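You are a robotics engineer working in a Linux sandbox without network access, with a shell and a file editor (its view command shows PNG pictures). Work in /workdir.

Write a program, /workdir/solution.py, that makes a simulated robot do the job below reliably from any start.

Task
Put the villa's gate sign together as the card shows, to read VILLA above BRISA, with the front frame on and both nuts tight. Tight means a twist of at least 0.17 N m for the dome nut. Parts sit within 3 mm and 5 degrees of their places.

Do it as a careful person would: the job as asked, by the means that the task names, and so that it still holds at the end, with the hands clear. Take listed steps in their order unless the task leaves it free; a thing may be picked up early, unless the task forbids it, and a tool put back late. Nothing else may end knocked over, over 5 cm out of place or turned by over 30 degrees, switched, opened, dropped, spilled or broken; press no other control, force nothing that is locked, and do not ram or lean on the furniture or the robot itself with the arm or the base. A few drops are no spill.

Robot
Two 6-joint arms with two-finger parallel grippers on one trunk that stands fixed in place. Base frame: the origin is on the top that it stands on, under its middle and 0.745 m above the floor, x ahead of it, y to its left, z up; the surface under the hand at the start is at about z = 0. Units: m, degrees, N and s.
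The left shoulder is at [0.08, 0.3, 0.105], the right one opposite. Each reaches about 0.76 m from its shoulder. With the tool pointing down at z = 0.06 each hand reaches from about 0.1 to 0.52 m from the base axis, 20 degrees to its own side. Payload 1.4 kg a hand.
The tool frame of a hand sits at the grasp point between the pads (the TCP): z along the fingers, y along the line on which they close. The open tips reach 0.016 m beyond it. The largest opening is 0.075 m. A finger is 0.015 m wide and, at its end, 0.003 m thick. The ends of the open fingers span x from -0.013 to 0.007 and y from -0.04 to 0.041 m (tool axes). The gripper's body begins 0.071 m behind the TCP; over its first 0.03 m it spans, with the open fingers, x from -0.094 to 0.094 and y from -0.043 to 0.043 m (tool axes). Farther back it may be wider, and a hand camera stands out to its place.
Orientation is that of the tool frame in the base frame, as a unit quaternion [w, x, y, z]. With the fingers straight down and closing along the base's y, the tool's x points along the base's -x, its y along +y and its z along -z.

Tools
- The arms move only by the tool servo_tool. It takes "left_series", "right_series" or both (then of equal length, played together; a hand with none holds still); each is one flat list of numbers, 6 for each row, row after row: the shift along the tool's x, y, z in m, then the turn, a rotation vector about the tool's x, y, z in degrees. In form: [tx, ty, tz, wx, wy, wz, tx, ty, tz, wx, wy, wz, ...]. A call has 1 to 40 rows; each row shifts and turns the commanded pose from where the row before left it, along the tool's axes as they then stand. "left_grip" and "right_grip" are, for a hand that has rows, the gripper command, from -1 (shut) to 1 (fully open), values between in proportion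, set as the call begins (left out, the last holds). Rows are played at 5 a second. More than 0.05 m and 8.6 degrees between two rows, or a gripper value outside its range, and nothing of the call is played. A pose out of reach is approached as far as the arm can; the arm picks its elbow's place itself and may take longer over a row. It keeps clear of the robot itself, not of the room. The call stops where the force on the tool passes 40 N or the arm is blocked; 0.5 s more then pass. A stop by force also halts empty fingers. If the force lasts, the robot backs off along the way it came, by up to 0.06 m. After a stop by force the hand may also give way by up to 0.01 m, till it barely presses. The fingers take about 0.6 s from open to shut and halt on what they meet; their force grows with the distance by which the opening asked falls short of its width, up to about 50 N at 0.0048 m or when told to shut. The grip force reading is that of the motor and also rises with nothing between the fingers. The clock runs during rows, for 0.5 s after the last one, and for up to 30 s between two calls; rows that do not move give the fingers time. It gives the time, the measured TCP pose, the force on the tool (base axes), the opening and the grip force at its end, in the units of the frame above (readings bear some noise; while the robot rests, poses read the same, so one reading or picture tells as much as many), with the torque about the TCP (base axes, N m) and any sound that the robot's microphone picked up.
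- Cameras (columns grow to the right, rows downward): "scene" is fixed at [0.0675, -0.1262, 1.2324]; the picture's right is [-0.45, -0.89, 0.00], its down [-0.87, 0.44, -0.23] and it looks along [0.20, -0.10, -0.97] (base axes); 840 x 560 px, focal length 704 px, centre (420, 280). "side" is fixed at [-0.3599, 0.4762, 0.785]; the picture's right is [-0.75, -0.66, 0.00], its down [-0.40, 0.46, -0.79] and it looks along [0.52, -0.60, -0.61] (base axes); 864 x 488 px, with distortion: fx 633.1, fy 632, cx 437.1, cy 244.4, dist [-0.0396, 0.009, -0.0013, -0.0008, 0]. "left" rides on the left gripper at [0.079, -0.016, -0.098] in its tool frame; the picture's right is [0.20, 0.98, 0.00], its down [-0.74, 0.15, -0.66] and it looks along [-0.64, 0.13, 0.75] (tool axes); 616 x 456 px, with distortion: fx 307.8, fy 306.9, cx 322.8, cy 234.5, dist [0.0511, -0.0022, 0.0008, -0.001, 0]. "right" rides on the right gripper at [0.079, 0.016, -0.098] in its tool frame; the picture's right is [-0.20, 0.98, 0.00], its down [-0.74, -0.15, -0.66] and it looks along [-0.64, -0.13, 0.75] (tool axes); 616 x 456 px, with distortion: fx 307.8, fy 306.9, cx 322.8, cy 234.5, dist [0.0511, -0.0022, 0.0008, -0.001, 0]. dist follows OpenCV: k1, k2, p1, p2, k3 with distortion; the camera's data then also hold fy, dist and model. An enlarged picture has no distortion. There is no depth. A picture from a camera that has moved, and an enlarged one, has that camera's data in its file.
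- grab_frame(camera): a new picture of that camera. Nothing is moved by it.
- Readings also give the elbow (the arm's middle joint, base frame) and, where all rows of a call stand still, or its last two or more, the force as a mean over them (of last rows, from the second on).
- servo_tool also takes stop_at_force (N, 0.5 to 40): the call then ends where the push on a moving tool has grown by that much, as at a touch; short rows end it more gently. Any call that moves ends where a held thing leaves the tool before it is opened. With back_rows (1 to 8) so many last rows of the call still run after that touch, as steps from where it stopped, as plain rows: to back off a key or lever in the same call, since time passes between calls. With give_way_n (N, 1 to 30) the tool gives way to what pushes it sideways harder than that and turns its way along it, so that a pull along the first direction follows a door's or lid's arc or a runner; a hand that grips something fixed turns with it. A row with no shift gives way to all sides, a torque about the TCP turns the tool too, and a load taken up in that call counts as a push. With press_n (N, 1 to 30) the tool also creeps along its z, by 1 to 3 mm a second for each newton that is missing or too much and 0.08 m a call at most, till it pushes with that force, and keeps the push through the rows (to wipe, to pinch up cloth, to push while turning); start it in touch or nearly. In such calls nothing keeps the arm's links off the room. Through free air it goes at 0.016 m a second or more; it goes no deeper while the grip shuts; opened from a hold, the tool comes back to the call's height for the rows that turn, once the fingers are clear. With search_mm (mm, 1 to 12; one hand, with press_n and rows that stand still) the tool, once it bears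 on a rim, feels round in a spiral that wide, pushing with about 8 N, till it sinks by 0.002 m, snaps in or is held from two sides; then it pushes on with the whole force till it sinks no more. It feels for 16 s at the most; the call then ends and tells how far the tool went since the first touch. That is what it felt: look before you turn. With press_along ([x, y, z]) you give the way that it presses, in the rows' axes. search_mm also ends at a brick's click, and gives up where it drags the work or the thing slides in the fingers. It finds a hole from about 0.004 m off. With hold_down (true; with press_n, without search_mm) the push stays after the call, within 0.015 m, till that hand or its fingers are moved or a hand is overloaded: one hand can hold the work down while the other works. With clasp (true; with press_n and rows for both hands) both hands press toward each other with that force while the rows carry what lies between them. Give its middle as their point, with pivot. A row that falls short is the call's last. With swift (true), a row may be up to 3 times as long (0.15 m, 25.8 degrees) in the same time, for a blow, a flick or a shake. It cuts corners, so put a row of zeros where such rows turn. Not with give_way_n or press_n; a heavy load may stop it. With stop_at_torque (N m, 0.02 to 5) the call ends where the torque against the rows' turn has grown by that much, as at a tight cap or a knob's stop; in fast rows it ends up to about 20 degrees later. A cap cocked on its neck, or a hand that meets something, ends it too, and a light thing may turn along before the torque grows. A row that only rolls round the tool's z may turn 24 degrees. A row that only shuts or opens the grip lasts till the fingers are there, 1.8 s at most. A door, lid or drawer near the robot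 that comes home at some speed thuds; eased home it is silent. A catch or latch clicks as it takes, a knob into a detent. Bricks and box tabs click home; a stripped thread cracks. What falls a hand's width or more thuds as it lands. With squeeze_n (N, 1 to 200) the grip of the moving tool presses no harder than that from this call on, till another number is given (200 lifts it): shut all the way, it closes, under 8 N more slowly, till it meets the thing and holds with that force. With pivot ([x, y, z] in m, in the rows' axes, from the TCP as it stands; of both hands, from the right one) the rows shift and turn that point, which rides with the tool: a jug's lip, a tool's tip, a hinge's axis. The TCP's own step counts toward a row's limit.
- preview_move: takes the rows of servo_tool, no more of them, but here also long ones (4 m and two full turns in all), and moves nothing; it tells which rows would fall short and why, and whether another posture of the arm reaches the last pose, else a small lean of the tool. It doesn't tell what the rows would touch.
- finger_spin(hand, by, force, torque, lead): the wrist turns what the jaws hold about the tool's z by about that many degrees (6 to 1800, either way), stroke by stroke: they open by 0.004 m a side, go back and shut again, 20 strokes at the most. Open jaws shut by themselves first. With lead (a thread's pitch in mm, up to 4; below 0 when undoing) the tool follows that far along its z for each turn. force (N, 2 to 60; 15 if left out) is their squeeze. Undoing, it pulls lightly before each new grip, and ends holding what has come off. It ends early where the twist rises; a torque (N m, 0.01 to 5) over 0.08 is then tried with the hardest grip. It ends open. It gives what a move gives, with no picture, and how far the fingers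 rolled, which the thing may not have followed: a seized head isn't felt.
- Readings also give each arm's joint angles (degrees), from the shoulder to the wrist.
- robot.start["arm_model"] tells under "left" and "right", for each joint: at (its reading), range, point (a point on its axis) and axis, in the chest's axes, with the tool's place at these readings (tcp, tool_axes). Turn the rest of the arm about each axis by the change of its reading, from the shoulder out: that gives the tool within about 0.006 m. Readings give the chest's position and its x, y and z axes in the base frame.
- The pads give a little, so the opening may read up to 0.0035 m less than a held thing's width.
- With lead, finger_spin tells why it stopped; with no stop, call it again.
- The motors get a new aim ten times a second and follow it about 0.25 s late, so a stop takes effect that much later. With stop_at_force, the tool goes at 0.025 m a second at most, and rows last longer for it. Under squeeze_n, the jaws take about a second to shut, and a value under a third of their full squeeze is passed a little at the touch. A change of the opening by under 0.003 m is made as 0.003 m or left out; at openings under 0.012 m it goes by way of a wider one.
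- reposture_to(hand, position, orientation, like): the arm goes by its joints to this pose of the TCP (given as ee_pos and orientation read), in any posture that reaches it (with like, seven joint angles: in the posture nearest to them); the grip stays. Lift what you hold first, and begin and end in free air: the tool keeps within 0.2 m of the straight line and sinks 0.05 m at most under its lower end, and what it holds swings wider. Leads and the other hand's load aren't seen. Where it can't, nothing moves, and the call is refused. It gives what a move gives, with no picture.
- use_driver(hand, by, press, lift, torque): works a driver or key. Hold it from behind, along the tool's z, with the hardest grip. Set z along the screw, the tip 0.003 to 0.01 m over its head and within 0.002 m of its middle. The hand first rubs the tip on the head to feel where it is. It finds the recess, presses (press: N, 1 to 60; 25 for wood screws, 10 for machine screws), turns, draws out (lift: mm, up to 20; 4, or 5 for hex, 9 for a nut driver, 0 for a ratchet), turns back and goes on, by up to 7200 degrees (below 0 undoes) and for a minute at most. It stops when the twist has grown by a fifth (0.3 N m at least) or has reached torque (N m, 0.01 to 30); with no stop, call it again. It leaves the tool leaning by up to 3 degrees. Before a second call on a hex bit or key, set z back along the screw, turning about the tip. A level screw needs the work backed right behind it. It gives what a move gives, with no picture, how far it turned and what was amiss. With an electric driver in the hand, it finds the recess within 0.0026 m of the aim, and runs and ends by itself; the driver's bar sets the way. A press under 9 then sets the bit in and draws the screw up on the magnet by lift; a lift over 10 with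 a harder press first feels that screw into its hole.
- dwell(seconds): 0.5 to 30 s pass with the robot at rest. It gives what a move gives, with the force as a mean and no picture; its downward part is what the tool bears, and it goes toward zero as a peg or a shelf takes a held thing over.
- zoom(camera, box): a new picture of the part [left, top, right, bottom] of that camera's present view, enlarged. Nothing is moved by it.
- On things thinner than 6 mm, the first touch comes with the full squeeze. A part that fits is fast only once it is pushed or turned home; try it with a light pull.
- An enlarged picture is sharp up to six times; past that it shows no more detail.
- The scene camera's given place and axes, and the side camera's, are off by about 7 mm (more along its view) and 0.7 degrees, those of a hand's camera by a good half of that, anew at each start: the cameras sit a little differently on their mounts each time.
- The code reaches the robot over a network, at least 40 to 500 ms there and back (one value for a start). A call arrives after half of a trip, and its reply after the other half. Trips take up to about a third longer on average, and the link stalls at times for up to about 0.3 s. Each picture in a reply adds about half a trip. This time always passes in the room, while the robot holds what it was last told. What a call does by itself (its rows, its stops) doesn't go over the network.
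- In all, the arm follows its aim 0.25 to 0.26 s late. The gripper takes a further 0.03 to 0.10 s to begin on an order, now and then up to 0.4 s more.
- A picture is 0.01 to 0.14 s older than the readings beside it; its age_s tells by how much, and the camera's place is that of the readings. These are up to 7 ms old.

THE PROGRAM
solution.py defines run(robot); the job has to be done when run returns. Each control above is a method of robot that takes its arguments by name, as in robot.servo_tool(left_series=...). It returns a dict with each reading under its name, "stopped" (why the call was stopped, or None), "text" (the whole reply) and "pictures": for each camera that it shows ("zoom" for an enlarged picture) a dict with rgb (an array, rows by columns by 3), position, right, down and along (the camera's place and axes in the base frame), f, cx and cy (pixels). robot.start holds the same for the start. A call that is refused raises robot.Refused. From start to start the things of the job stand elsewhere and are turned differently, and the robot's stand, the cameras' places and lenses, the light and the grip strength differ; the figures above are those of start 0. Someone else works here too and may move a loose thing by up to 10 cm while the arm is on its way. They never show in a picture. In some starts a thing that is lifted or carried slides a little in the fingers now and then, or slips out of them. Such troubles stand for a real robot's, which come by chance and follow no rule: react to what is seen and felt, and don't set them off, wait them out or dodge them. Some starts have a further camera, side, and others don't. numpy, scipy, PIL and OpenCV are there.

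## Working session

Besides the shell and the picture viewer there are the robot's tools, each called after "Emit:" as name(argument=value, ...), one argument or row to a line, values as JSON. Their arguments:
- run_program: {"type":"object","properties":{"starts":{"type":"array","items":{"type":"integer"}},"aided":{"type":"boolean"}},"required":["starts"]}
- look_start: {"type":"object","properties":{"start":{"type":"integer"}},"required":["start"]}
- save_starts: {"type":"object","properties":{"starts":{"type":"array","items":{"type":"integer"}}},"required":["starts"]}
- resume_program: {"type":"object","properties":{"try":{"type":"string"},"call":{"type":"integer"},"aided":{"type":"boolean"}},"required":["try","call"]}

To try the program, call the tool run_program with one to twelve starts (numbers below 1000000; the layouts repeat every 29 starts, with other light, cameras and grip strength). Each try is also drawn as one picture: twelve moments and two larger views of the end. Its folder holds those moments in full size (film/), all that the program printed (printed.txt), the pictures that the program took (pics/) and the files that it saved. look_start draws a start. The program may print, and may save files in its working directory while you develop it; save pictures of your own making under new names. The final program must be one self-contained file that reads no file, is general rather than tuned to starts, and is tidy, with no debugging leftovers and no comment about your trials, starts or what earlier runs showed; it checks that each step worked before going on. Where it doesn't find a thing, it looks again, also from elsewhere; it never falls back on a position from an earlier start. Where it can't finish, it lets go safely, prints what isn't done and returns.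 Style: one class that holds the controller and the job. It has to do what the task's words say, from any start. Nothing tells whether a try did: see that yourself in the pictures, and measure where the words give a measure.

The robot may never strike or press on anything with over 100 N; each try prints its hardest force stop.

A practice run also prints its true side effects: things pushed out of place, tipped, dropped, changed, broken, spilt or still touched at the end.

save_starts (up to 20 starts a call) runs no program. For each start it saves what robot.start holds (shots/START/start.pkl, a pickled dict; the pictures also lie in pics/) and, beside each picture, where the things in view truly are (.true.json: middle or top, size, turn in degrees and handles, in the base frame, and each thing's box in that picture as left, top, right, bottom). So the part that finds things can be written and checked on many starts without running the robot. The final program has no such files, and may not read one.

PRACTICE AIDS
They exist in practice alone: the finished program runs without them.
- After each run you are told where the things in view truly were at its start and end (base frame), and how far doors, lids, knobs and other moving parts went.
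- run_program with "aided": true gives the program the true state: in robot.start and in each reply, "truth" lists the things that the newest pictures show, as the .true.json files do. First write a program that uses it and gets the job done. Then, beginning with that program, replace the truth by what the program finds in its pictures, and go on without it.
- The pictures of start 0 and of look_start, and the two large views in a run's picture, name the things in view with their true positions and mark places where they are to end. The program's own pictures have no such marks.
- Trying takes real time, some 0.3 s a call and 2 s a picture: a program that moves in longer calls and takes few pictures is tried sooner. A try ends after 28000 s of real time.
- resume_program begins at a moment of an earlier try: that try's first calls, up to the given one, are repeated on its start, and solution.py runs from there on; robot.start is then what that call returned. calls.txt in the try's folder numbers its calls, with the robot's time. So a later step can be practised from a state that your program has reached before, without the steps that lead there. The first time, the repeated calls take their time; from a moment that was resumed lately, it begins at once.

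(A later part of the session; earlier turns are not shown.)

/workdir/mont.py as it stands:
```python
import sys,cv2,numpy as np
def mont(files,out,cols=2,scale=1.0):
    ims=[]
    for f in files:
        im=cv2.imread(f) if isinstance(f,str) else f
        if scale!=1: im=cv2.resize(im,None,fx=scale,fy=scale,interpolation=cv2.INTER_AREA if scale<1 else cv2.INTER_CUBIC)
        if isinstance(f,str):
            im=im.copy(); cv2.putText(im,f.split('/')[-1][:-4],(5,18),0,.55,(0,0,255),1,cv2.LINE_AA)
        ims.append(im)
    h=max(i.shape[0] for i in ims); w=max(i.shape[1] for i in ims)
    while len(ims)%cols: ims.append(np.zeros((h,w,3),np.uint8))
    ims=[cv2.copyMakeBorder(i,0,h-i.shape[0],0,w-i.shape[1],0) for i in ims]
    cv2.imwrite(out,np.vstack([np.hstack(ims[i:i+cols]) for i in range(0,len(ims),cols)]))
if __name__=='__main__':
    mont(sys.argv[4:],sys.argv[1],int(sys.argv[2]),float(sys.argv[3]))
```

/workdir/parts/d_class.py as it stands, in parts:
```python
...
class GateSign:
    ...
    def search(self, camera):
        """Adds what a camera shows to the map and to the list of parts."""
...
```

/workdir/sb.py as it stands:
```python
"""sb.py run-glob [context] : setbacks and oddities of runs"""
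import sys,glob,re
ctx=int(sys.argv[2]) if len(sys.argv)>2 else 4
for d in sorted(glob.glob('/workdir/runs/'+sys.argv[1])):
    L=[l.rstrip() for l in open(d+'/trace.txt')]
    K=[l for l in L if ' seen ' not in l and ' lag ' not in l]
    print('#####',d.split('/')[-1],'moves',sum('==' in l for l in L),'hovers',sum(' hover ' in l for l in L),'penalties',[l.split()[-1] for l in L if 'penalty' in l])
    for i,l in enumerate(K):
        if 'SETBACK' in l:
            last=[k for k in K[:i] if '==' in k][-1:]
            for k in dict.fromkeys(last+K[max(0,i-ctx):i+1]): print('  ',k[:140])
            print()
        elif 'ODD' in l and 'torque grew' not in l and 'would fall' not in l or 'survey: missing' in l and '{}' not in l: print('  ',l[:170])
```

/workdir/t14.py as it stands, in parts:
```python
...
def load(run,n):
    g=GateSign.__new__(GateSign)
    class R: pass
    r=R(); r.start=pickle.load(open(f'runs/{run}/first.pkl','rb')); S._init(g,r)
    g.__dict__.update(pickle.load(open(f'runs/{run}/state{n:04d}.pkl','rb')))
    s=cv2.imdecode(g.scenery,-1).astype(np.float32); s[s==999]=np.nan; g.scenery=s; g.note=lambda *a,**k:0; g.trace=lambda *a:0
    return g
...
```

```bash
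cd /workdir; cp -r parts keep/v3; python3 sb.py '037_start23' 3 | cut -c1-190 | head -150
```

```text
##### 037_start23 moves 33 hovers 105 penalties []
   466 795s == tile A at [196. -65.   0.  30.] left cost 13.2 grasp 58 0.0 to (0, 4)
   499 855s tile (0, 0) off [-0.22  0.31  0.   -0.   -0.    0.02] 0.00 0
   499 855s tile (0, 1) off [-0.71 -0.3   0.   -0.   -0.   -0.03] 0.00 0
   499 855s tile (0, 2) off [-1.07  0.42 -0.46 -0.16 -0.02  0.  ] 0.90 53
   499 855s SETBACK no part is within reach

   591 1030s [311] survey: missing {'L': 1}
   466 795s == tile A at [196. -65.   0.  30.] left cost 13.2 grasp 58 0.0 to (0, 4)
   584 1019s routes right [-79.   0.  90.  85.  90. -90.] worst 0
   588 1024s routes right [-119.    0.   90.   85.   90.  -90.] worst 0
   591 1030s [311] survey: missing {'L': 1}
   591 1030s SETBACK not found: L

   601 1048s ODD {'left hand out of reach, approached as far as the arm can': 'row 14 (row 14: joint 4 at its end (1 is at the shoulder); short by 0.01 m and 2.0 degrees'} N
   466 795s == tile A at [196. -65.   0.  30.] left cost 13.2 grasp 58 0.0 to (0, 4)
   599 1037s upright 0.71 48 toppled 0.62 57 tilt 177 hole 0.20
   599 1037s routes left [75.  0. 90. 85. 90.  0.] worst 0
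   601 1048s ODD {'left hand out of reach, approached as far as the arm can': 'row 14 (row 14: joint 4 at its end (1 is at the shoulder); short
   601 1048s SETBACK the left arm was stopped: left hand out of reach, approached as far as the arm can

   693 1218s [334] survey: missing {'L': 1}
   466 795s == tile A at [196. -65.   0.  30.] left cost 13.2 grasp 58 0.0 to (0, 4)
   686 1207s routes right [-55.   0.  90.  85.  90. -90.] worst 0
   690 1212s routes right [-95.   0.  90.  85.  90. -90.] worst 0
   693 1218s [334] survey: missing {'L': 1}
   693 1218s SETBACK not found: L

   765 1356s == tile L at [481. -34.   0. -95.] right cost 6.2 grasp 58 1.8 to (0, 3)
   783 1387s hover 15: miss 1.06 [-0.57 -0.08  1.82 -0.16 -0.05  0.32]
   784 1390s sunk to [-0.44  1.26  2.43 -0.38  0.23  0.42]
   786 1392s [355] sight tile moved [ 0.37 -0.09  0.09 -0.04 -0.03 -0.16] 0.45 44
   786 1392s SETBACK the tile is not where it was

   876 1568s [368] survey: missing {'L': 1}
   765 1356s == tile L at [481. -34.   0. -95.] right cost 6.2 grasp 58 1.8 to (0, 3)
   870 1557s routes right [-79.   0.  90.  85.  90. -90.] worst 0
   873 1563s routes right [-119.    0.   90.   85.   90.  -90.] worst 0
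   876 1568s [368] survey: missing {'L': 1}
   876 1568s SETBACK not found: L

   968 1740s [385] survey: missing {'L': 1}
   765 1356s == tile L at [481. -34.   0. -95.] right cost 6.2 grasp 58 1.8 to (0, 3)
   961 1729s routes right [-55.   0.  90.  85.  90. -90.] worst 0
   965 1734s routes right [-95.   0.  90.  85.  90. -90.] worst 0
   968 1740s [385] survey: missing {'L': 1}
   968 1740s SETBACK not found: L

   1024 1846s ODD {} stopped in row 10 (left hand): the held thing left the tool; the commanded pose is now the measured one
   1006 1816s == tile L at [479. -39.   0. -95.] left cost 18.3 grasp 58 7.1 to [255. -35.   0.]
   1023 1843s [403] grip moved it [-0.97  1.02  0.67  0.47 -0.33 -0.32] 0.69; planned [-0.37  0.11  1.57  0.39 -0.4  -0.37]
   1023 1843s gripped 56.6 force 55.2
   1024 1846s ODD {} stopped in row 10 (left hand): the held thing left the tool; the commanded pose is now the measured one
   1024 1846s SETBACK the left arm was stopped: stopped in row 10 (left hand): the held thing left the tool; the commanded pose is now the meas

   1041 1874s == tile L at [475. -23.   0. -91.] right cost 6.4 grasp 58 1.8 to (0, 3)
   1050 1900s [416] sight tile moved [-2.64  2.88  2.64  0.14  0.16  0.13] 0.59 58
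   1050 1900s hover 15: miss 8.34 [-3.8  -6.47  5.68  1.07 -0.71 -0.32]
   1052 1903s [417] sight tile moved [10.01  5.37  5.38 -0.48  0.06 -0.15] 0.18 18
   1052 1903s SETBACK the tile is not where it was

   1109 1997s == frame None at [ 510. -138.   14.  -80.] right cost 7.9 grasp 13.8 1.8 to [309. 135. -91.]
   1144 2062s [475] hold frame changed [ 0.36  0.06  0.05 -0.08  0.05 -0.01] 0.80 148
   1144 2062s [476] sight sign moved [-2.55  1.75  3.17  0.22  0.57 -0.06] 0.93 216
   1144 2062s hover 30: miss 4.60 [ 4.42  1.93 10.67 -0.85  1.5  -0.13]
   1144 2062s SETBACK a pose is out of the right arm's reach

   1182 2136s == nut None at [406. 320.   0.  -0.] left cost 0.2 grasp 25.5 0.0 to -1
   1201 2169s sunk to [ 0.95 -0.94 -3.73  0.36  0.22 -0.01]
   1206 2188s [513] sight sign moved [ 0.28 -0.38 -0.17 -0.1  -0.06 -0.1 ] 0.85 120
   1207 2188s [514] nut at -99.65 -0.09 13.61 0.10 7 sign [309.86 135.54 -90.54]
   1207 2188s SETBACK the nut is not on its stud

   1227 2226s ODD {} stopped in row 13 (left hand): the held thing left the tool; the commanded pose is now the measured one
   1214 2199s == toppled nut None at [ 374.  262.    0. -141.] left cost 7.4 grasp 25.5 3.4 to None
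   1225 2222s [525] hold toppled nut changed [-1.97  0.27  0.08  0.   -0.    3.23] 0.81 21
   1225 2222s routes left [ 44.   6. 128.  55. 126. -73.] worst 0
   1227 2226s ODD {} stopped in row 13 (left hand): the held thing left the tool; the commanded pose is now the measured one
   1227 2226s SETBACK the left arm was stopped: stopped in row 13 (left hand): the held thing left the tool; the commanded pose is now the meas

   1253 2274s ODD {} stopped in row 9 (left hand): the held thing left the tool; the commanded pose is now the measured one
   1241 2249s == toppled nut None at [ 341.  280.    0. -160.] left cost 33.5 grasp 25.5 0.0 to [345. 295. 120.]
   1252 2272s [536] grip moved it [-0.15 -0.89  0.02  1.83  2.08 -0.09] 0.77; planned [-0.26  0.42 -0.1   1.87  2.03  0.02]
   1252 2272s gripped 23.0 force 55.2
   1253 2274s ODD {} stopped in row 9 (left hand): the held thing left the tool; the commanded pose is now the measured one
   1253 2274s SETBACK the left arm was stopped: stopped in row 9 (left hand): the held thing left the tool; the commanded pose is now the measu

   1342 2454s == toppled nut None at [ 222. -151.    0.  -33.] right cost 19.0 grasp 25.5 9.0 to None
   1342 2454s routes right [ 15.  20. 111.  71.  65.  43.] worst 0
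   1343 2454s routes right [ 15.  20. 111.  71.  65.  43.] worst 0
   1346 2468s [575] sight toppled nut moved [ 0.42 -4.4   0.    0.   -0.    2.31] 0.21 19
   1346 2468s SETBACK the toppled nut is not where it was

   1352 2476s == toppled nut None at [ 222. -151.    0.  -28.] right cost 26.2 grasp 25.5 0.0 to [ 225. -155.  120.]
   1353 2476s routes right [ 36.  -5. 121.  59.  91.  65.] worst 0
   1356 2491s [582] sight toppled nut moved [-3.38 -0.72 -0.01 -0.    0.   -0.96] 0.53 49
   1358 2493s [583] sight toppled nut moved [-0.72 -0.62 -0.02  0.   -0.   -0.  ] 0.25 23
   1358 2493s SETBACK the toppled nut is not where it was

   1365 2505s == toppled nut None at [ 222. -151.    0.  -74.] right cost 26.2 grasp 25.5 0.0 to [ 255. -155.  150.]
   1365 2505s routes right [ 55.  -3. 119.  59.  91. -49.] worst 0
   1366 2505s routes right [ 55.  -3. 119.  59.  91. -49.] worst 0
   1370 2521s [590] sight toppled nut moved [ 4.92 -2.28 -0.01  0.    0.   -3.86] 0.29 27
   1370 2521s SETBACK the toppled nut is not where it was

   1377 2532s == toppled nut None at [ 222. -151.    0.  -27.] right cost 26.3 grasp 25.5 0.0 to [ 255. -155.  150.]
   1377 2532s routes right [ 58. -11. 126.  60.  91. -94.] worst 0
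   1378 2532s routes right [ 58. -11. 126.  60.  91. -94.] worst 0
   1382 2550s [597] sight toppled nut moved [ 3.48 -0.91 -0.01  0.    0.    1.1 ] 0.45 41
   1382 2550s SETBACK the toppled nut is not where it was

   1389 2562s == toppled nut None at [ 222. -151.    0.  -31.] right cost 27.1 grasp 25.5 1.0 to [ 225. -155.   90.]
   1389 2562s routes right [ 46. -10. 124.  58. 102.  78.] worst 0
   1390 2562s routes right [ 46. -10. 124.  58. 102.  78.] worst 0
   1393 2576s [604] sight toppled nut moved [-4.89  0.05 -0.01 -0.    0.    1.49] 0.25 23
   1393 2576s SETBACK the toppled nut is not where it was

   1399 2586s == toppled nut None at [ 222. -151.    0.  -74.] right cost 27.1 grasp 25.5 1.0 to [ 255. -155.  150.]
   1399 2586s routes right [ 46. -11. 125.  55.  80. -58.] worst 0
   1400 2586s routes right [ 46. -11. 125.  55.  80. -58.] worst 0
   1404 2601s [611] sight toppled nut moved [ 6.65 -2.58  0.03  0.    0.   10.09] 0.39 36
   1404 2601s SETBACK the toppled nut is not where it was

   1411 2613s == toppled nut None at [ 222. -151.    0.  -29.] right cost 27.1 grasp 25.5 1.0 to [ 225. -155.  120.]
   1411 2613s routes right [ 69.  -9. 128.  58. 103. -81.] worst 0
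   1412 2613s routes right [ 69.  -9. 128.  58. 103. -81.] worst 0
   1416 2631s [618] sight toppled nut moved [ 0.45 -1.22 -0.01  0.    0.   -1.17] 0.20 18
   1416 2631s SETBACK the toppled nut is not where it was
```

```bash
cd /workdir && T=runs/037_start23/trace.txt; grep "seen tile" $T | head -12 | cut -c1-140; grep -n "survey:" $T | cut -c1-80 | tr '\n' ';'; echo; awk '$1>=500 && $1<=520' $T | cut -c1-140 | head -30; awk '$1>=591 && $1<=604' $T | grep -v seen | cut -c1-250
```

```text
10 15s [5] seen tile B [281.97 395.7  -12.88  -0.21  -0.04 -96.19] share 0.96 94 letter 0.93 0.14
11 15s [6] seen tile A [ 140.59  448.72  -11.55    0.03   -0.45 -142.65] share 1.00 98 letter 0.88 0.57
12 15s [7] seen tile R [ 172.75 -174.6    -7.15   -0.1     0.    151.52] share 0.98 96 letter 0.92 0.22
13 15s [8] seen tile S [170.72 183.23 -11.59   0.08   0.33 175.1 ] share 0.99 97 letter 0.89 0.33
14 15s [9] seen tile I [172.58 -11.28  -9.43   0.02  -0.02  16.61] share 0.99 97 letter 0.96 0.74
15 15s [10] seen tile A [  94.08 -157.57   -8.      0.03    0.24   55.52] share 0.99 97 letter 0.90 0.59
16 15s [11] seen tile I [411.85 466.28 -11.97   0.03   1.07 173.67] share 0.97 95 letter 0.95 0.73
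17 15s [12] seen tile L [460.16 152.57 -10.29  -0.5    0.19 -56.37] share 0.97 95 letter 0.94 0.23
18 15s [13] seen tile V [495.84  76.91 -10.69   0.15  -0.05  45.66] share 0.97 95 letter 0.92 0.63
19 15s [14] seen tile L [483.98 -36.43  -8.76  -0.34   0.17 -94.48] share 0.61 60 letter 0.38 0.02
20 15s [15] seen tile V [166.58 136.15  -8.43   0.05   0.07  -4.8 ] share 0.43 42 letter -0.02 0.02
21 15s [16] seen tile I [328.54 390.57 -12.68  -0.15   0.11  83.85] share 0.40 39 letter -0.01 0.01
111:129 211s [51] survey: missing {};652:591 1030s [311] survey: missing {'L': 1};737:693 1218s [334] survey: missing {'L': 1};795:765 1356s [346] survey: missing {};892:876 1568s [368] survey: missing {'L': 1};965:968 1740s [385] survey: missing {'L': 1};999:1006 1816s [395] survey: missing {};1039:1041 1874s [412] survey: missing {};1063:1061 1915s [424] survey: missing {};1193:1158 2089s [483] survey: missing {};1260:1214 2199s [519] survey: missing {};1288:1241 2249s [531] survey: missing {};1317:1268 2302s [543] survey: missing {};1364:1315 2397s [562] survey: missing {};1391:1342 2454s [573] survey: missing {};1405:1352 2476s [580] survey: missing {};1421:1365 2505s [588] survey: missing {};1435:1377 2532s [595] survey: missing {};1449:1389 2562s [602] survey: missing {};1463:1399 2586s [609] survey: missing {};1477:1411 2613s [616] survey: missing {};
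502 866s lag [-0.46  0.41  0.61 -1.01 -0.29 -0.32] was [-0.44 -0.08  1.73 -1.34 -0.45 -0.17]
504 866s [298] seen sign None [310.63 136.18  -7.42  -0.34  -0.33 -90.65] share 0.92 399 letter 1.00 1.00
505 866s [299] seen frame on rest None [ 515.14 -139.81    2.86   -0.23    0.19  -80.47] share 0.59 184 letter 1.00 1.00
506 866s [300] seen tile L [483.98 -36.42  -8.74  -0.28   0.24 -94.47] share 0.63 62 letter 0.38 0.02
507 866s upright 0.84 57 toppled 0.68 63 tilt 175 hole 0.19
507 866s [301] seen nut None [499.45 291.82  -0.01  -0.    -0.     0.  ] share 0.84 57 letter 1.00 1.00
508 866s upright 0.68 46 toppled 0.61 56 tilt 174 hole 0.22
508 866s [302] seen nut None [406.4  319.98  -0.01   0.    -0.    -0.  ] share 0.68 46 letter 1.00 1.00
508 866s routes left [75.  0. 90. 85. 90.  0.] worst 0
510 878s lag [-0.23  0.5   0.76 -0.94 -0.62 -0.09] was [-0.46  0.41  0.61 -1.01 -0.29 -0.32]
510 878s routes right [-75.   0.  90.  85.  90.   0.] worst 0
512 882s lag [-0.43  0.91 -0.27 -0.2  -0.36 -0.69] was [-0.03  0.83 -0.44  0.22 -0.52 -0.35]
514 882s [303] seen tile L [483.75 -36.4   -8.11  -0.4    0.25 -94.46] share 0.62 61 letter 0.39 0.02
514 882s routes left [30.  0. 90. 85. 90.  0.] worst 0
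515 882s ODD {'left hand would fall short': 'row 16 (row 16: joint 4 at its end (1 is at the shoulder); short by 0.012 m and 3.0 degree'} No
517 889s lag [-0.03 -0.06  1.71 -1.07 -0.42  0.28] was [-0.23  0.5   0.76 -0.94 -0.62 -0.09]
517 889s routes right [-30.   0.  90.  85.  90.   0.] worst 0
519 893s lag [-1.22  0.48  0.12 -0.29 -0.46 -1.03] was [-0.43  0.91 -0.27 -0.2  -0.36 -0.69]
591 1030s [311] survey: missing {'L': 1}
591 1030s SETBACK not found: L
591 1030s routes right [-142.   15.   72.   82.   90.    0.] worst 0
593 1037s lag [ 0.08  0.82 -0.42  0.04 -0.32 -0.36] was [ 0.16  0.85  0.13 -0.41 -0.45 -0.03]
598 1037s upright 0.81 55 toppled 0.68 63 tilt 176 hole 0.19
599 1037s upright 0.71 48 toppled 0.62 57 tilt 177 hole 0.20
599 1037s routes left [75.  0. 90. 85. 90.  0.] worst 0
601 1048s ODD {'left hand out of reach, approached as far as the arm can': 'row 14 (row 14: joint 4 at its end (1 is at the shoulder); short by 0.01 m and 2.0 degrees'} None
601 1048s SETBACK the left arm was stopped: left hand out of reach, approached as far as the arm can
601 1048s routes left [142.  15.  72.  82.  90.   0.] worst 0
603 1053s lag [-0.15  0.71 -1.05  0.58 -0.32 -0.58] was [-0.43  0.15  1.2  -1.38 -0.55 -0.38]
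```

```bash
cd /workdir && python3 mont.py view/a.png 4 0.6 $(for n in 354 355 403 416 417 513 514 525 536 575 583 597; do echo runs/037_start23/n0$n.jpg; done)
```

```text
(no output)
```

View /workdir/view/a.png

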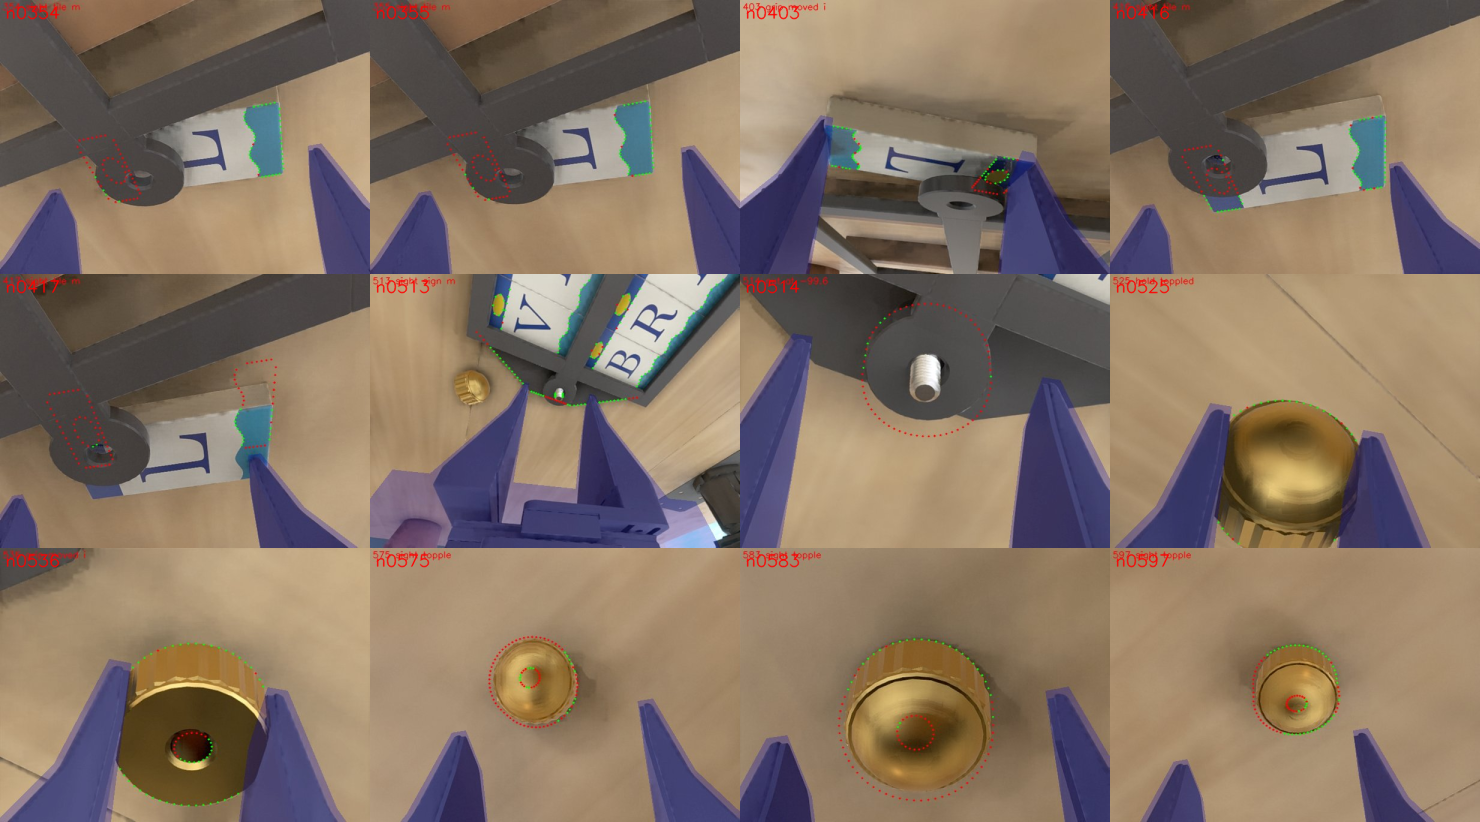

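```bash
cd /workdir && for s in 6 7 13; do python3 sb.py "037_start$s" 9 | cut -c1-170 | head -42; done
```

```text
##### 037_start6 moves 20 hovers 70 penalties ['inf', '10', '10']
   325 533s == frame None at [ 545. -555.   14.  -90.] right cost 15.0 grasp 10.7 6.8 to [ 322. -253.   90.]
   334 550s [247] sight frame moved [-0.1   0.21  0.41  0.1   0.07 -0.  ] 0.64 126
   334 550s hover 15: miss 0.40 [-0.08 -0.08  1.06 -0.1  -0.19  0.04]
   335 552s sunk to [ 1.05 -0.64  1.78  0.29 -0.13 -0.09]
   337 555s [248] sight frame moved [ 0.1  -0.24 -0.25 -0.06  0.11 -0.07] 0.69 138
   337 555s hover 15: miss 0.53 [-0.17  0.51 -1.2   0.04 -0.14  0.29]
   338 558s sunk to [ 1.65 -0.13  2.23  0.26 -0.06  0.1 ]
   340 561s [249] sight frame moved [-0.1  -0.19  0.19 -0.01 -0.06 -0.04] 0.64 126
   340 561s hover 15: miss 0.29 [ 0.24 -0.18  0.01 -0.01  0.24  0.1 ]
   341 564s sunk to [ 0.9   0.37  2.4   0.22  0.33 -0.01]
   341 564s SETBACK the fingers do not get down to the frame

##### 037_start7 moves 26 hovers 92 penalties ['10', 'inf']
   96 145s == tile V at [ 161. -100.    0. -131.] right cost 2.0 grasp 58 0.4 to (0, 0)
   93 140s [63] sight sign moved [-1.14 -0.97  0.35  0.   -0.02  0.15] 0.82 92
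   93 140s before release [-3.74  0.5   0.92 -0.22 -0.15 -0.28] lift 1.7
   96 145s [65] sight sign moved [ 0.95 -0.17 -0.07  0.07 -0.09 -0.24] 0.94 131
   96 145s [66] tile (1, 1) off [ 0.91  0.53 -0.27  0.08 -0.08 -0.35] 0.97 70
   96 145s tile (1, 0) off [ 1.13 -0.31 -0.11  0.18 -0.26 -0.24] 0.90 65
   96 145s routes right [ 62. -10. 126.  57.  91.  18.] worst 0
   97 145s routes right [ 62. -10. 126.  57.  91.  18.] worst 0
   100 149s [69] sight tile moved [ 37.98 -13.19  53.   -45.83 -39.76  -1.3 ] 0.44 43
   100 149s SETBACK the tile is not where it was

   172 249s == tile S at [466. 283.   0. -29.] left cost 2.7 grasp 58 0.4 to (1, 3)
   199 293s [143] hold tile changed [-0.03 -0.    0.01 -0.08  0.07 -0.04] 1.00 76
   199 293s [144] sight sign moved [-0.16  0.12 -0.03  0.04  0.01  0.2 ] 0.88 122
   199 293s hover 12: miss 0.84 [-0.22  0.   -2.09  0.23 -0.01  0.05]
   200 296s sunk to [-0.98  0.84  0.4   0.31  0.07  0.05]
   202 297s [145] hold tile changed [-0.06 -0.    0.04  0.01  0.19 -0.03] 0.96 73
   202 297s [146] sight sign moved [-1.02  1.87  0.15 -0.02  0.03  0.13] 0.86 113
   202 297s before release [-0.46 -0.21  1.32  0.39 -0.89 -0.2 ] lift 1.2
   205 301s [148] sight sign moved [-0.21 -0.36  0.51 -0.01 -0.16  0.04] 0.90 141
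   205 301s [149] tile (1, 3) off [ 4.22 -0.21 -0.26 -0.38  0.17 -0.01] 0.97 70
   205 301s SETBACK a tile does not lie flat in its place

   550 828s ODD {} stopped in row 16 (left hand): the held thing left the tool; the commanded pose is now the measured one
   533 794s == nut None at [407. 194.   0.  -0.] left cost 0.9 grasp 25.5 0.0 to -1
   541 815s [368] sight nut moved [ 0.99  0.24  0.13  0.   -0.   -0.  ] 0.82 56
   543 818s [369] sight nut moved [ 0.19  0.65  0.22 -0.    0.    0.  ] 0.72 49
   543 818s hover 15: miss 0.41 [ 0.06  0.41  0.25  0.24 -0.08  0.15]
   544 820s sunk to [ 0.09 -0.65 -0.24  0.24 -0.08  0.15]
   546 822s [370] grip moved it [-0.07  1.06  0.74 -1.24  0.12 -0.86] 0.90; planned [ 0.23  0.64  0.61 -1.29 -0.12 -0.82]
   546 822s gripped 22.4 force 56.3
   548 824s [372] hold nut changed [-0.    0.3   0.06 -0.    0.    0.  ] 0.80 32
   548 824s routes left [ -35.   20.   90.   74.   90. -103.] worst 0
   550 828s ODD {} stopped in row 16 (left hand): the held thing left the tool; the commanded pose is now the measured one
   550 828s SETBACK the left arm was stopped: stopped in row 16 (left hand): the held thing left the tool; the commanded pose is now the measur

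##### 037_start13 moves 24 hovers 109 penalties ['10']
   65 86s == tile R at [ 310. -320.    0. -114.] right cost 1.0 grasp 58 0.0 to (1, 1)
   62 82s [41] hold tile changed [ 0.1  -0.01  0.07 -0.01 -0.2   0.02] 0.99 77
   62 82s [42] sight sign moved [-1.59 -1.1  -1.1   0.3   0.08  0.11] 0.96 64
   62 82s before release [-3.66  0.69  1.51 -0.3  -0.71  0.15] lift 0.2
   65 86s [44] sight sign moved [ 0.9   0.53  1.76 -0.06 -0.03  0.14] 0.92 95
   65 86s [45] tile (1, 0) off [-0.17  0.61  0.08 -0.02 -0.16  0.04] 0.97 70
   65 86s routes right [  5.  -0. 118.  60.  88. -62.] worst 0
   66 86s routes right [  5.  -0. 118.  60.  88. -62.] worst 0
   69 92s [47] sight tile moved [-31.99  28.5    0.15  -0.79   0.58  -0.46] 0.17 16
   69 92s SETBACK the tile is not where it was

   427 628s == tile V at [ 255. -216.    0.  120.] right cost 1.6 grasp 58 0.0 to (0, 0)
   455 661s [307] hold tile changed [ 0.03 -0.02  0.03 -0.09 -0.01  0.07] 0.92 72
   455 661s [308] sight sign moved [-0.18 -0.17 -0.26  0.01  0.03  0.02] 0.95 157
   455 661s hover 12: miss 1.27 [-1.28  0.02 -1.66  0.11 -0.16 -0.46]
   457 663s [309] hold tile changed [-0.02  0.02 -0.02  0.08  0.03 -0.05] 0.95 74
   457 663s [310] sight sign moved [ 0.25  0.13  0.03 -0.09  0.06 -0.08] 0.95 159
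   457 663s hover 12: miss 2.07 [-2.    0.53  0.02  0.05 -0.2   0.16]
   459 666s [311] hold tile changed [ 0.05  0.    0.07  0.03 -0.02 -0.03] 0.95 74
   459 666s [312] sight sign moved [ 0.04  0.05  0.11  0.04 -0.08 -0.02] 0.93 156
   459 666s hover 12: miss 1.62 [-0.69 -1.47  0.05  0.02 -0.1  -0.16]
   459 666s SETBACK the hand does not settle over its goal
```

```bash
cd /workdir && python3 - <<'EOF'
import pickle,re,glob,numpy as np
d=pickle.load(open('runs/037_start23/first.pkl','rb'))
for h in ('left','right'): print([j['range'] for j in (d['arm_model'][h]['joints'] if 'joints' in d['arm_model'][h] else [v for v in d['arm_model'][h].values() if isinstance(v,dict) and 'range' in v])])
for run in ('037_start23','037_start7','037_start13'):
    hand=None; print(run)
    for l in open(f'runs/{run}/trace.txt'):
        m=re.search(r'routes (\w+) \[(.*?)\]',l)
        if m: hand=m[1]; park=abs(float(m[2].split()[0]))==142
        m=re.search(r'lag \[(.*?)\]',l)
        if m and park: print('  ',l.split()[0],hand[0],m[1]); park=False
EOF
echo; for r in runs/03[07]_*/ runs/025*/; do grep -A1 -B4 "nut at" $r/trace.txt | grep -B1 -A8 "sunk to" | grep "sunk to\|nut at" | awk -v r=$r '{print r, $0}' | cut -c1-110; done | head -50
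```

```text
[]
[]
037_start23
   2 l -0.45  0.51 -0.1  -0.01 -0.43 -0.66
   5 r -0.2   0.35  0.53 -0.41 -0.25 -0.4 
   50 r  0.02  0.13  0.34 -0.26 -0.2   0.15
   101 l -0.48  0.15  0.98 -0.95 -0.5  -0.54
   131 r  0.32  1.05 -0.5  -0.04 -0.4   0.14
   255 l -0.31  0.49 -0.13 -0.26 -0.24 -0.29
   276 r  0.08  0.82 -0.44 -0.05 -0.28 -0.26
   448 l -0.67  0.82 -0.16 -0.59 -0.17 -0.29
   468 r -0.03  0.83 -0.44  0.22 -0.52 -0.35
   502 l -0.46  0.41  0.61 -1.01 -0.29 -0.32
   523 r  0.49  0.78 -0.59  0.09 -0.29  0.26
   558 l -0.43  0.15  1.2  -1.38 -0.55 -0.38
   593 r  0.08  0.82 -0.42  0.04 -0.32 -0.36
   603 l -0.15  0.71 -1.05  0.58 -0.32 -0.58
   623 r  0.21  0.44  0.23 -0.38 -0.36 -0.12
   658 l  0.33  0.04 -0.21  0.02 -0.12 -0.03
   695 r  0.26  1.05 -0.86  0.28 -0.14  0.17
   715 r  0.36  0.94 -0.7   0.41 -0.34 -0.08
   749 l  0.78  0.22  0.29 -0.34  0.07  0.3 
   790 r  0.51  1.08 -1.06  0.38 -0.35  0.07
   810 r  0.37  1.37 -1.42  0.81 -0.39 -0.17
   844 l  0.83  0.04  0.67 -0.45 -0.16  0.11
   878 r  0.74  1.5  -1.42  0.32 -0.32  0.15
   898 r  0.42  1.26 -1.25  0.46 -0.51 -0.01
   933 l  1.33 -0.14  0.7  -0.39  0.12  0.23
   970 r  0.79  2.05 -2.24  0.8  -0.39  0.1 
   990 r  1.04  1.79 -1.99  0.81 -0.35  0.23
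   1035 l  0.04  0.19  0.5  -0.48 -0.14 -0.05
   1055 r  0.94  2.29 -2.42  0.78 -0.65 -0.08
   1112 l -0.4   0.22  0.39 -0.39 -0.58 -0.34
   1153 r  0.93  2.22 -2.9   1.22 -0.59  0.15
   1210 l  0.11 -0.22 -0.21  0.28 -0.15 -0.1 
   1237 l -0.07  0.6  -0.22 -0.16 -0.14  0.06
   1264 l  0.04  0.32  0.36 -0.24 -0.09 -0.21
   1311 l -0.19  0.27  0.38 -0.5  -0.33 -0.26
   1338 r  0.77  2.56 -2.48  0.93 -0.67 -0.11
   1348 r  0.71  2.34 -2.32  0.58 -0.8  -0.3 
   1361 r  0.88  2.04 -1.78  0.5  -0.67  0.11
   1373 r  1.13  2.05 -1.86  0.39 -0.44  0.34
   1385 r  0.71  2.27 -2.37  0.71 -0.78 -0.05
   1395 r  0.7   2.13 -1.9   0.49 -0.83 -0.16
   1407 r  0.83  2.28 -2.1   0.66 -0.85 -0.14
   1419 r  0.97  2.23 -1.86  0.22 -0.48  0.07
037_start7
   2 l -0.31  0.25  0.33 -0.44 -0.36 -0.39
   5 r  0.03  0.31  0.08 -0.25 -0.44 -0.03
   57 l -0.46 -0.09  0.67 -0.39 -0.47 -0.3 
   102 r  0.15  0.14  0.25 -0.43 -0.22  0.17
   146 l -0.24  0.22  0.08 -0.11 -0.43 -0.09
   175 r  0.14  0.27  0.42 -0.36 -0.25 -0.05
   208 l -0.51  0.48  0.    0.06 -0.51 -0.61
   411 r  0.49  0.11  1.17 -1.07 -0.12  0.5 
   431 l -0.66 -0.01  0.5  -0.27 -0.63 -0.59
   536 r  0.2   0.11  1.12 -1.02 -0.2  -0.04
   560 l -0.42  0.02  0.32 -0.19 -0.39 -0.63
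   699 l -0.98  0.03 -0.29  0.29 -0.51 -0.93
   838 r -1.63 -0.08  0.23  0.02 -0.58 -0.95
037_start13
   2 l -0.15  0.55 -0.18  0.03 -0.35 -0.11
   5 r -0.3   0.26  0.72 -0.48 -0.5  -0.25
   71 r -0.56  0.43 -0.14  0.08 -0.24 -0.39
   219 r -0.71  0.26  0.19  0.02 -0.3  -0.43
   293 l  0.07  0.17  0.81 -0.55 -0.05  0.08
   323 r -1.12  0.3   0.09  0.18 -0.38 -0.47
   360 l -0.3   0.15  0.44 -0.33 -0.33 -0.52
   474 r -1.5   0.14  0.06  0.12 -0.12 -0.76
   553 r -1.35 -0.07  0.38 -0.06 -0.29 -0.45
   676 l -1.52  0.09  0.56 -0.29 -0.45 -0.85
   849 r -0.93  0.13  0.47 -0.17 -0.08 -0.56

runs/030_start20/ 599 854s sunk to [-0.46 -0.21 -2.88 -0.08 -0.16  0.08]
runs/030_start20/ 605 872s [379] nut at -100.35 0.34 22.95 0.71 48 sign [324.1  240.33 -89.78]
runs/030_start27/ 458 739s sunk to [-0.49  0.16 -2.67 -0.01 -0.3  -0.28]
runs/030_start27/ 463 757s [336] nut at -100.31 0.15 23.43 0.81 55 sign [308.71  29.55 -89.98]
runs/030_start27/ 469 779s [338] nut at -100.18 0.21 22.90 0.84 57 sign [308.83  29.35 -89.88]
runs/030_start27/ 599 1089s sunk to [-0.14 -0.02 -3.86 -0.23 -0.06  0.07]
runs/030_start27/ 605 1107s [389] nut at 100.56 0.65 24.85 0.82 56 sign [308.24  30.66 -89.93]
runs/030_start9/ 541 966s sunk to [-0.19  0.12 -2.75 -0.16 -0.11 -0.24]
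runs/030_start9/ 547 986s [365] nut at 100.43 0.11 23.45 0.59 40 sign [ 339.05 -148.81  -90.23]
runs/030_start9/ 554 1010s [367] nut at 100.59 0.12 23.00 0.59 40 sign [ 339.3  -148.63  -90.31]
runs/030_start9/ 720 1400s sunk to [-0.16  0.06 -3.29 -0.02  0.06  0.05]
runs/030_start9/ 725 1418s [431] nut at -99.78 0.29 23.90 0.76 52 sign [ 339.28 -147.1   -90.3 ]
runs/030_start9/ 731 1440s [433] nut at -99.86 0.33 23.29 0.75 51 sign [ 339.04 -148.13  -90.27]
runs/037_start13/ 576 843s sunk to [-1.03 -0.13 -3.15  0.19 -0.08 -0.15]
runs/037_start13/ 581 860s [395] nut at -99.85 0.19 23.66 0.85 58 sign [317.45 -54.   -89.54]
runs/037_start13/ 587 880s [397] nut at -99.94 0.18 22.97 0.81 55 sign [317.54 -53.84 -89.53]
runs/037_start13/ 716 1164s sunk to [ 0.07  0.14 -2.71 -0.13  0.03 -0.08]
runs/037_start13/ 722 1182s [450] nut at 100.66 0.29 23.76 0.75 51 sign [317.27 -53.98 -89.11]
runs/037_start14/ 657 1113s sunk to [-0.45  0.   -2.65 -0.08  0.02 -0.06]
runs/037_start14/ 663 1131s [389] nut at -100.20 0.14 23.25 0.82 56 sign [224.12  -8.7  -89.94]
runs/037_start14/ 670 1154s [391] nut at -100.10 0.10 22.79 0.81 55 sign [223.79  -8.83 -90.06]
runs/037_start14/ 778 1417s sunk to [-0.64  0.1  -1.78 -0.11 -0.11 -0.06]
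runs/037_start14/ 784 1436s [429] nut at 100.55 0.44 24.30 0.79 54 sign [222.14  -6.49 -89.68]
runs/037_start14/ 791 1459s [431] nut at 100.49 0.50 23.68 0.79 54 sign [222.39  -6.53 -89.71]
runs/037_start20/ 481 698s sunk to [-1.52 -0.12 -1.18  0.09 -0.32 -0.39]
runs/037_start20/ 487 717s [343] nut at -99.92 0.56 23.47 0.76 52 sign [324.2  239.69 -90.  ]
runs/037_start20/ 610 988s sunk to [ 0.3  -0.2  -4.18  0.15  0.54  0.  ]
runs/037_start20/ 616 1006s [389] nut at 100.31 0.07 22.84 0.57 39 sign [324.57 238.97 -90.25]
runs/037_start23/ 1201 2169s sunk to [ 0.95 -0.94 -3.73  0.36  0.22 -0.01]
runs/037_start23/ 1207 2188s [514] nut at -99.65 -0.09 13.61 0.10 7 sign [309.86 135.54 -90.54]
runs/037_start6/ 405 675s sunk to [-0.74 -0.22 -2.36  0.18 -0.1   0.17]
runs/037_start6/ 411 693s [297] nut at 100.49 0.04 23.23 0.72 49 sign [ 321.8  -253.37  -89.43]
runs/037_start6/ 534 980s sunk to [-0.78 -0.48 -4.17 -0.03 -0.04  0.08]
runs/037_start6/ 539 997s [346] nut at -99.54 1.01 23.97 0.72 49 sign [ 322.02 -251.86  -88.58]
runs/037_start7/ 585 884s sunk to [-1.    0.2  -1.43 -0.24 -0.11  0.05]
runs/037_start7/ 590 900s [394] nut at -100.65 0.92 23.38 0.88 60 sign [327.98 -46.63 -89.37]
runs/037_start7/ 596 922s [396] nut at -100.66 0.90 22.74 0.90 61 sign [328.05 -46.65 -89.38]
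runs/037_start7/ 729 1214s sunk to [-0.32  0.39 -3.92 -0.05 -0.03  0.03]
runs/037_start7/ 735 1232s [451] nut at 100.73 0.21 24.36 0.84 57 sign [327.16 -43.63 -89.86]
runs/025_start3/ 481 670s sunk to [-0.15 -0.54 -2.78  0.08  0.2   0.07]
runs/025_start3/ 487 688s [354] nut at 100.77 0.18 23.69 0.72 49 sign [ 319.13 -234.    -90.45]
runs/025_start3/ 494 709s [356] nut at 100.70 0.20 23.11 0.69 47 sign [ 319.12 -233.96  -90.32]
runs/025_start3/ 605 943s sunk to [-0.79 -0.17 -2.03 -0.06 -0.03 -0.32]
runs/025_start3/ 611 961s [399] nut at -99.71 0.36 24.03 0.75 51 sign [ 320.11 -232.75  -90.3 ]
runs/025_start3/ 618 983s [401] nut at -99.69 0.39 23.47 0.76 52 sign [ 319.85 -232.78  -90.35]
runs/025_start4/ 483 846s sunk to [-1.15 -0.62 -3.35  0.22  0.14 -0.09]
runs/025_start4/ 488 864s [356] nut at -99.44 0.02 23.95 0.81 55 sign [336.04  60.98 -89.52]
runs/025_start4/ 593 1153s sunk to [-1.38 -0.72 -3.23 -0.01 -0.22 -0.25]
runs/025_start4/ 598 1171s [401] nut at 100.33 -0.00 23.38 0.65 44 sign [335.58  60.11 -89.29]
runs/025_start4/ 604 1193s [403] nut at 100.41 -0.06 22.92 0.68 46 sign [335.4   60.11 -89.32]
```

```bash
cd /workdir && ls && wc -l parts/*.py
```

```text
C16.npy
__pycache__
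an2.py
an3.py
an4.py
an5.py
build.py
core.py
dev.py
e1.py
e2.py
e3.py
e4.py
e5.py
ed.py
ex.sh
exp
gp.pkl
kd.pkl
keep
kin.py
kin2.py
lg.py
m_fing.py
m_fing2.py
m_frame.py
m_scroll.py
m_scroll2.py
m_sign.py
m_sign2.py
m_tile.py
m_tile2.py
meas.py
mont.py
o1.txt
o2.txt
offline.py
parts
parts_ctx3
pics
plotlog.py
runs
sb.py
scv.pkl
shots
solution.py
start0
sv.pkl
t1.py
t10.py
t11.py
t12.py
t13.py
t14.py
t15.py
t2.py
t3.py
t4.py
t5.py
t6.py
t7.py
t8.py
t9.py
tools_plot.py
tv.pkl
view
  135 parts/a_geom.py
  429 parts/b_vision.py
   66 parts/c_grasp.py
  967 parts/d_class.py
   56 parts/z_debug.py
 1653 total
```

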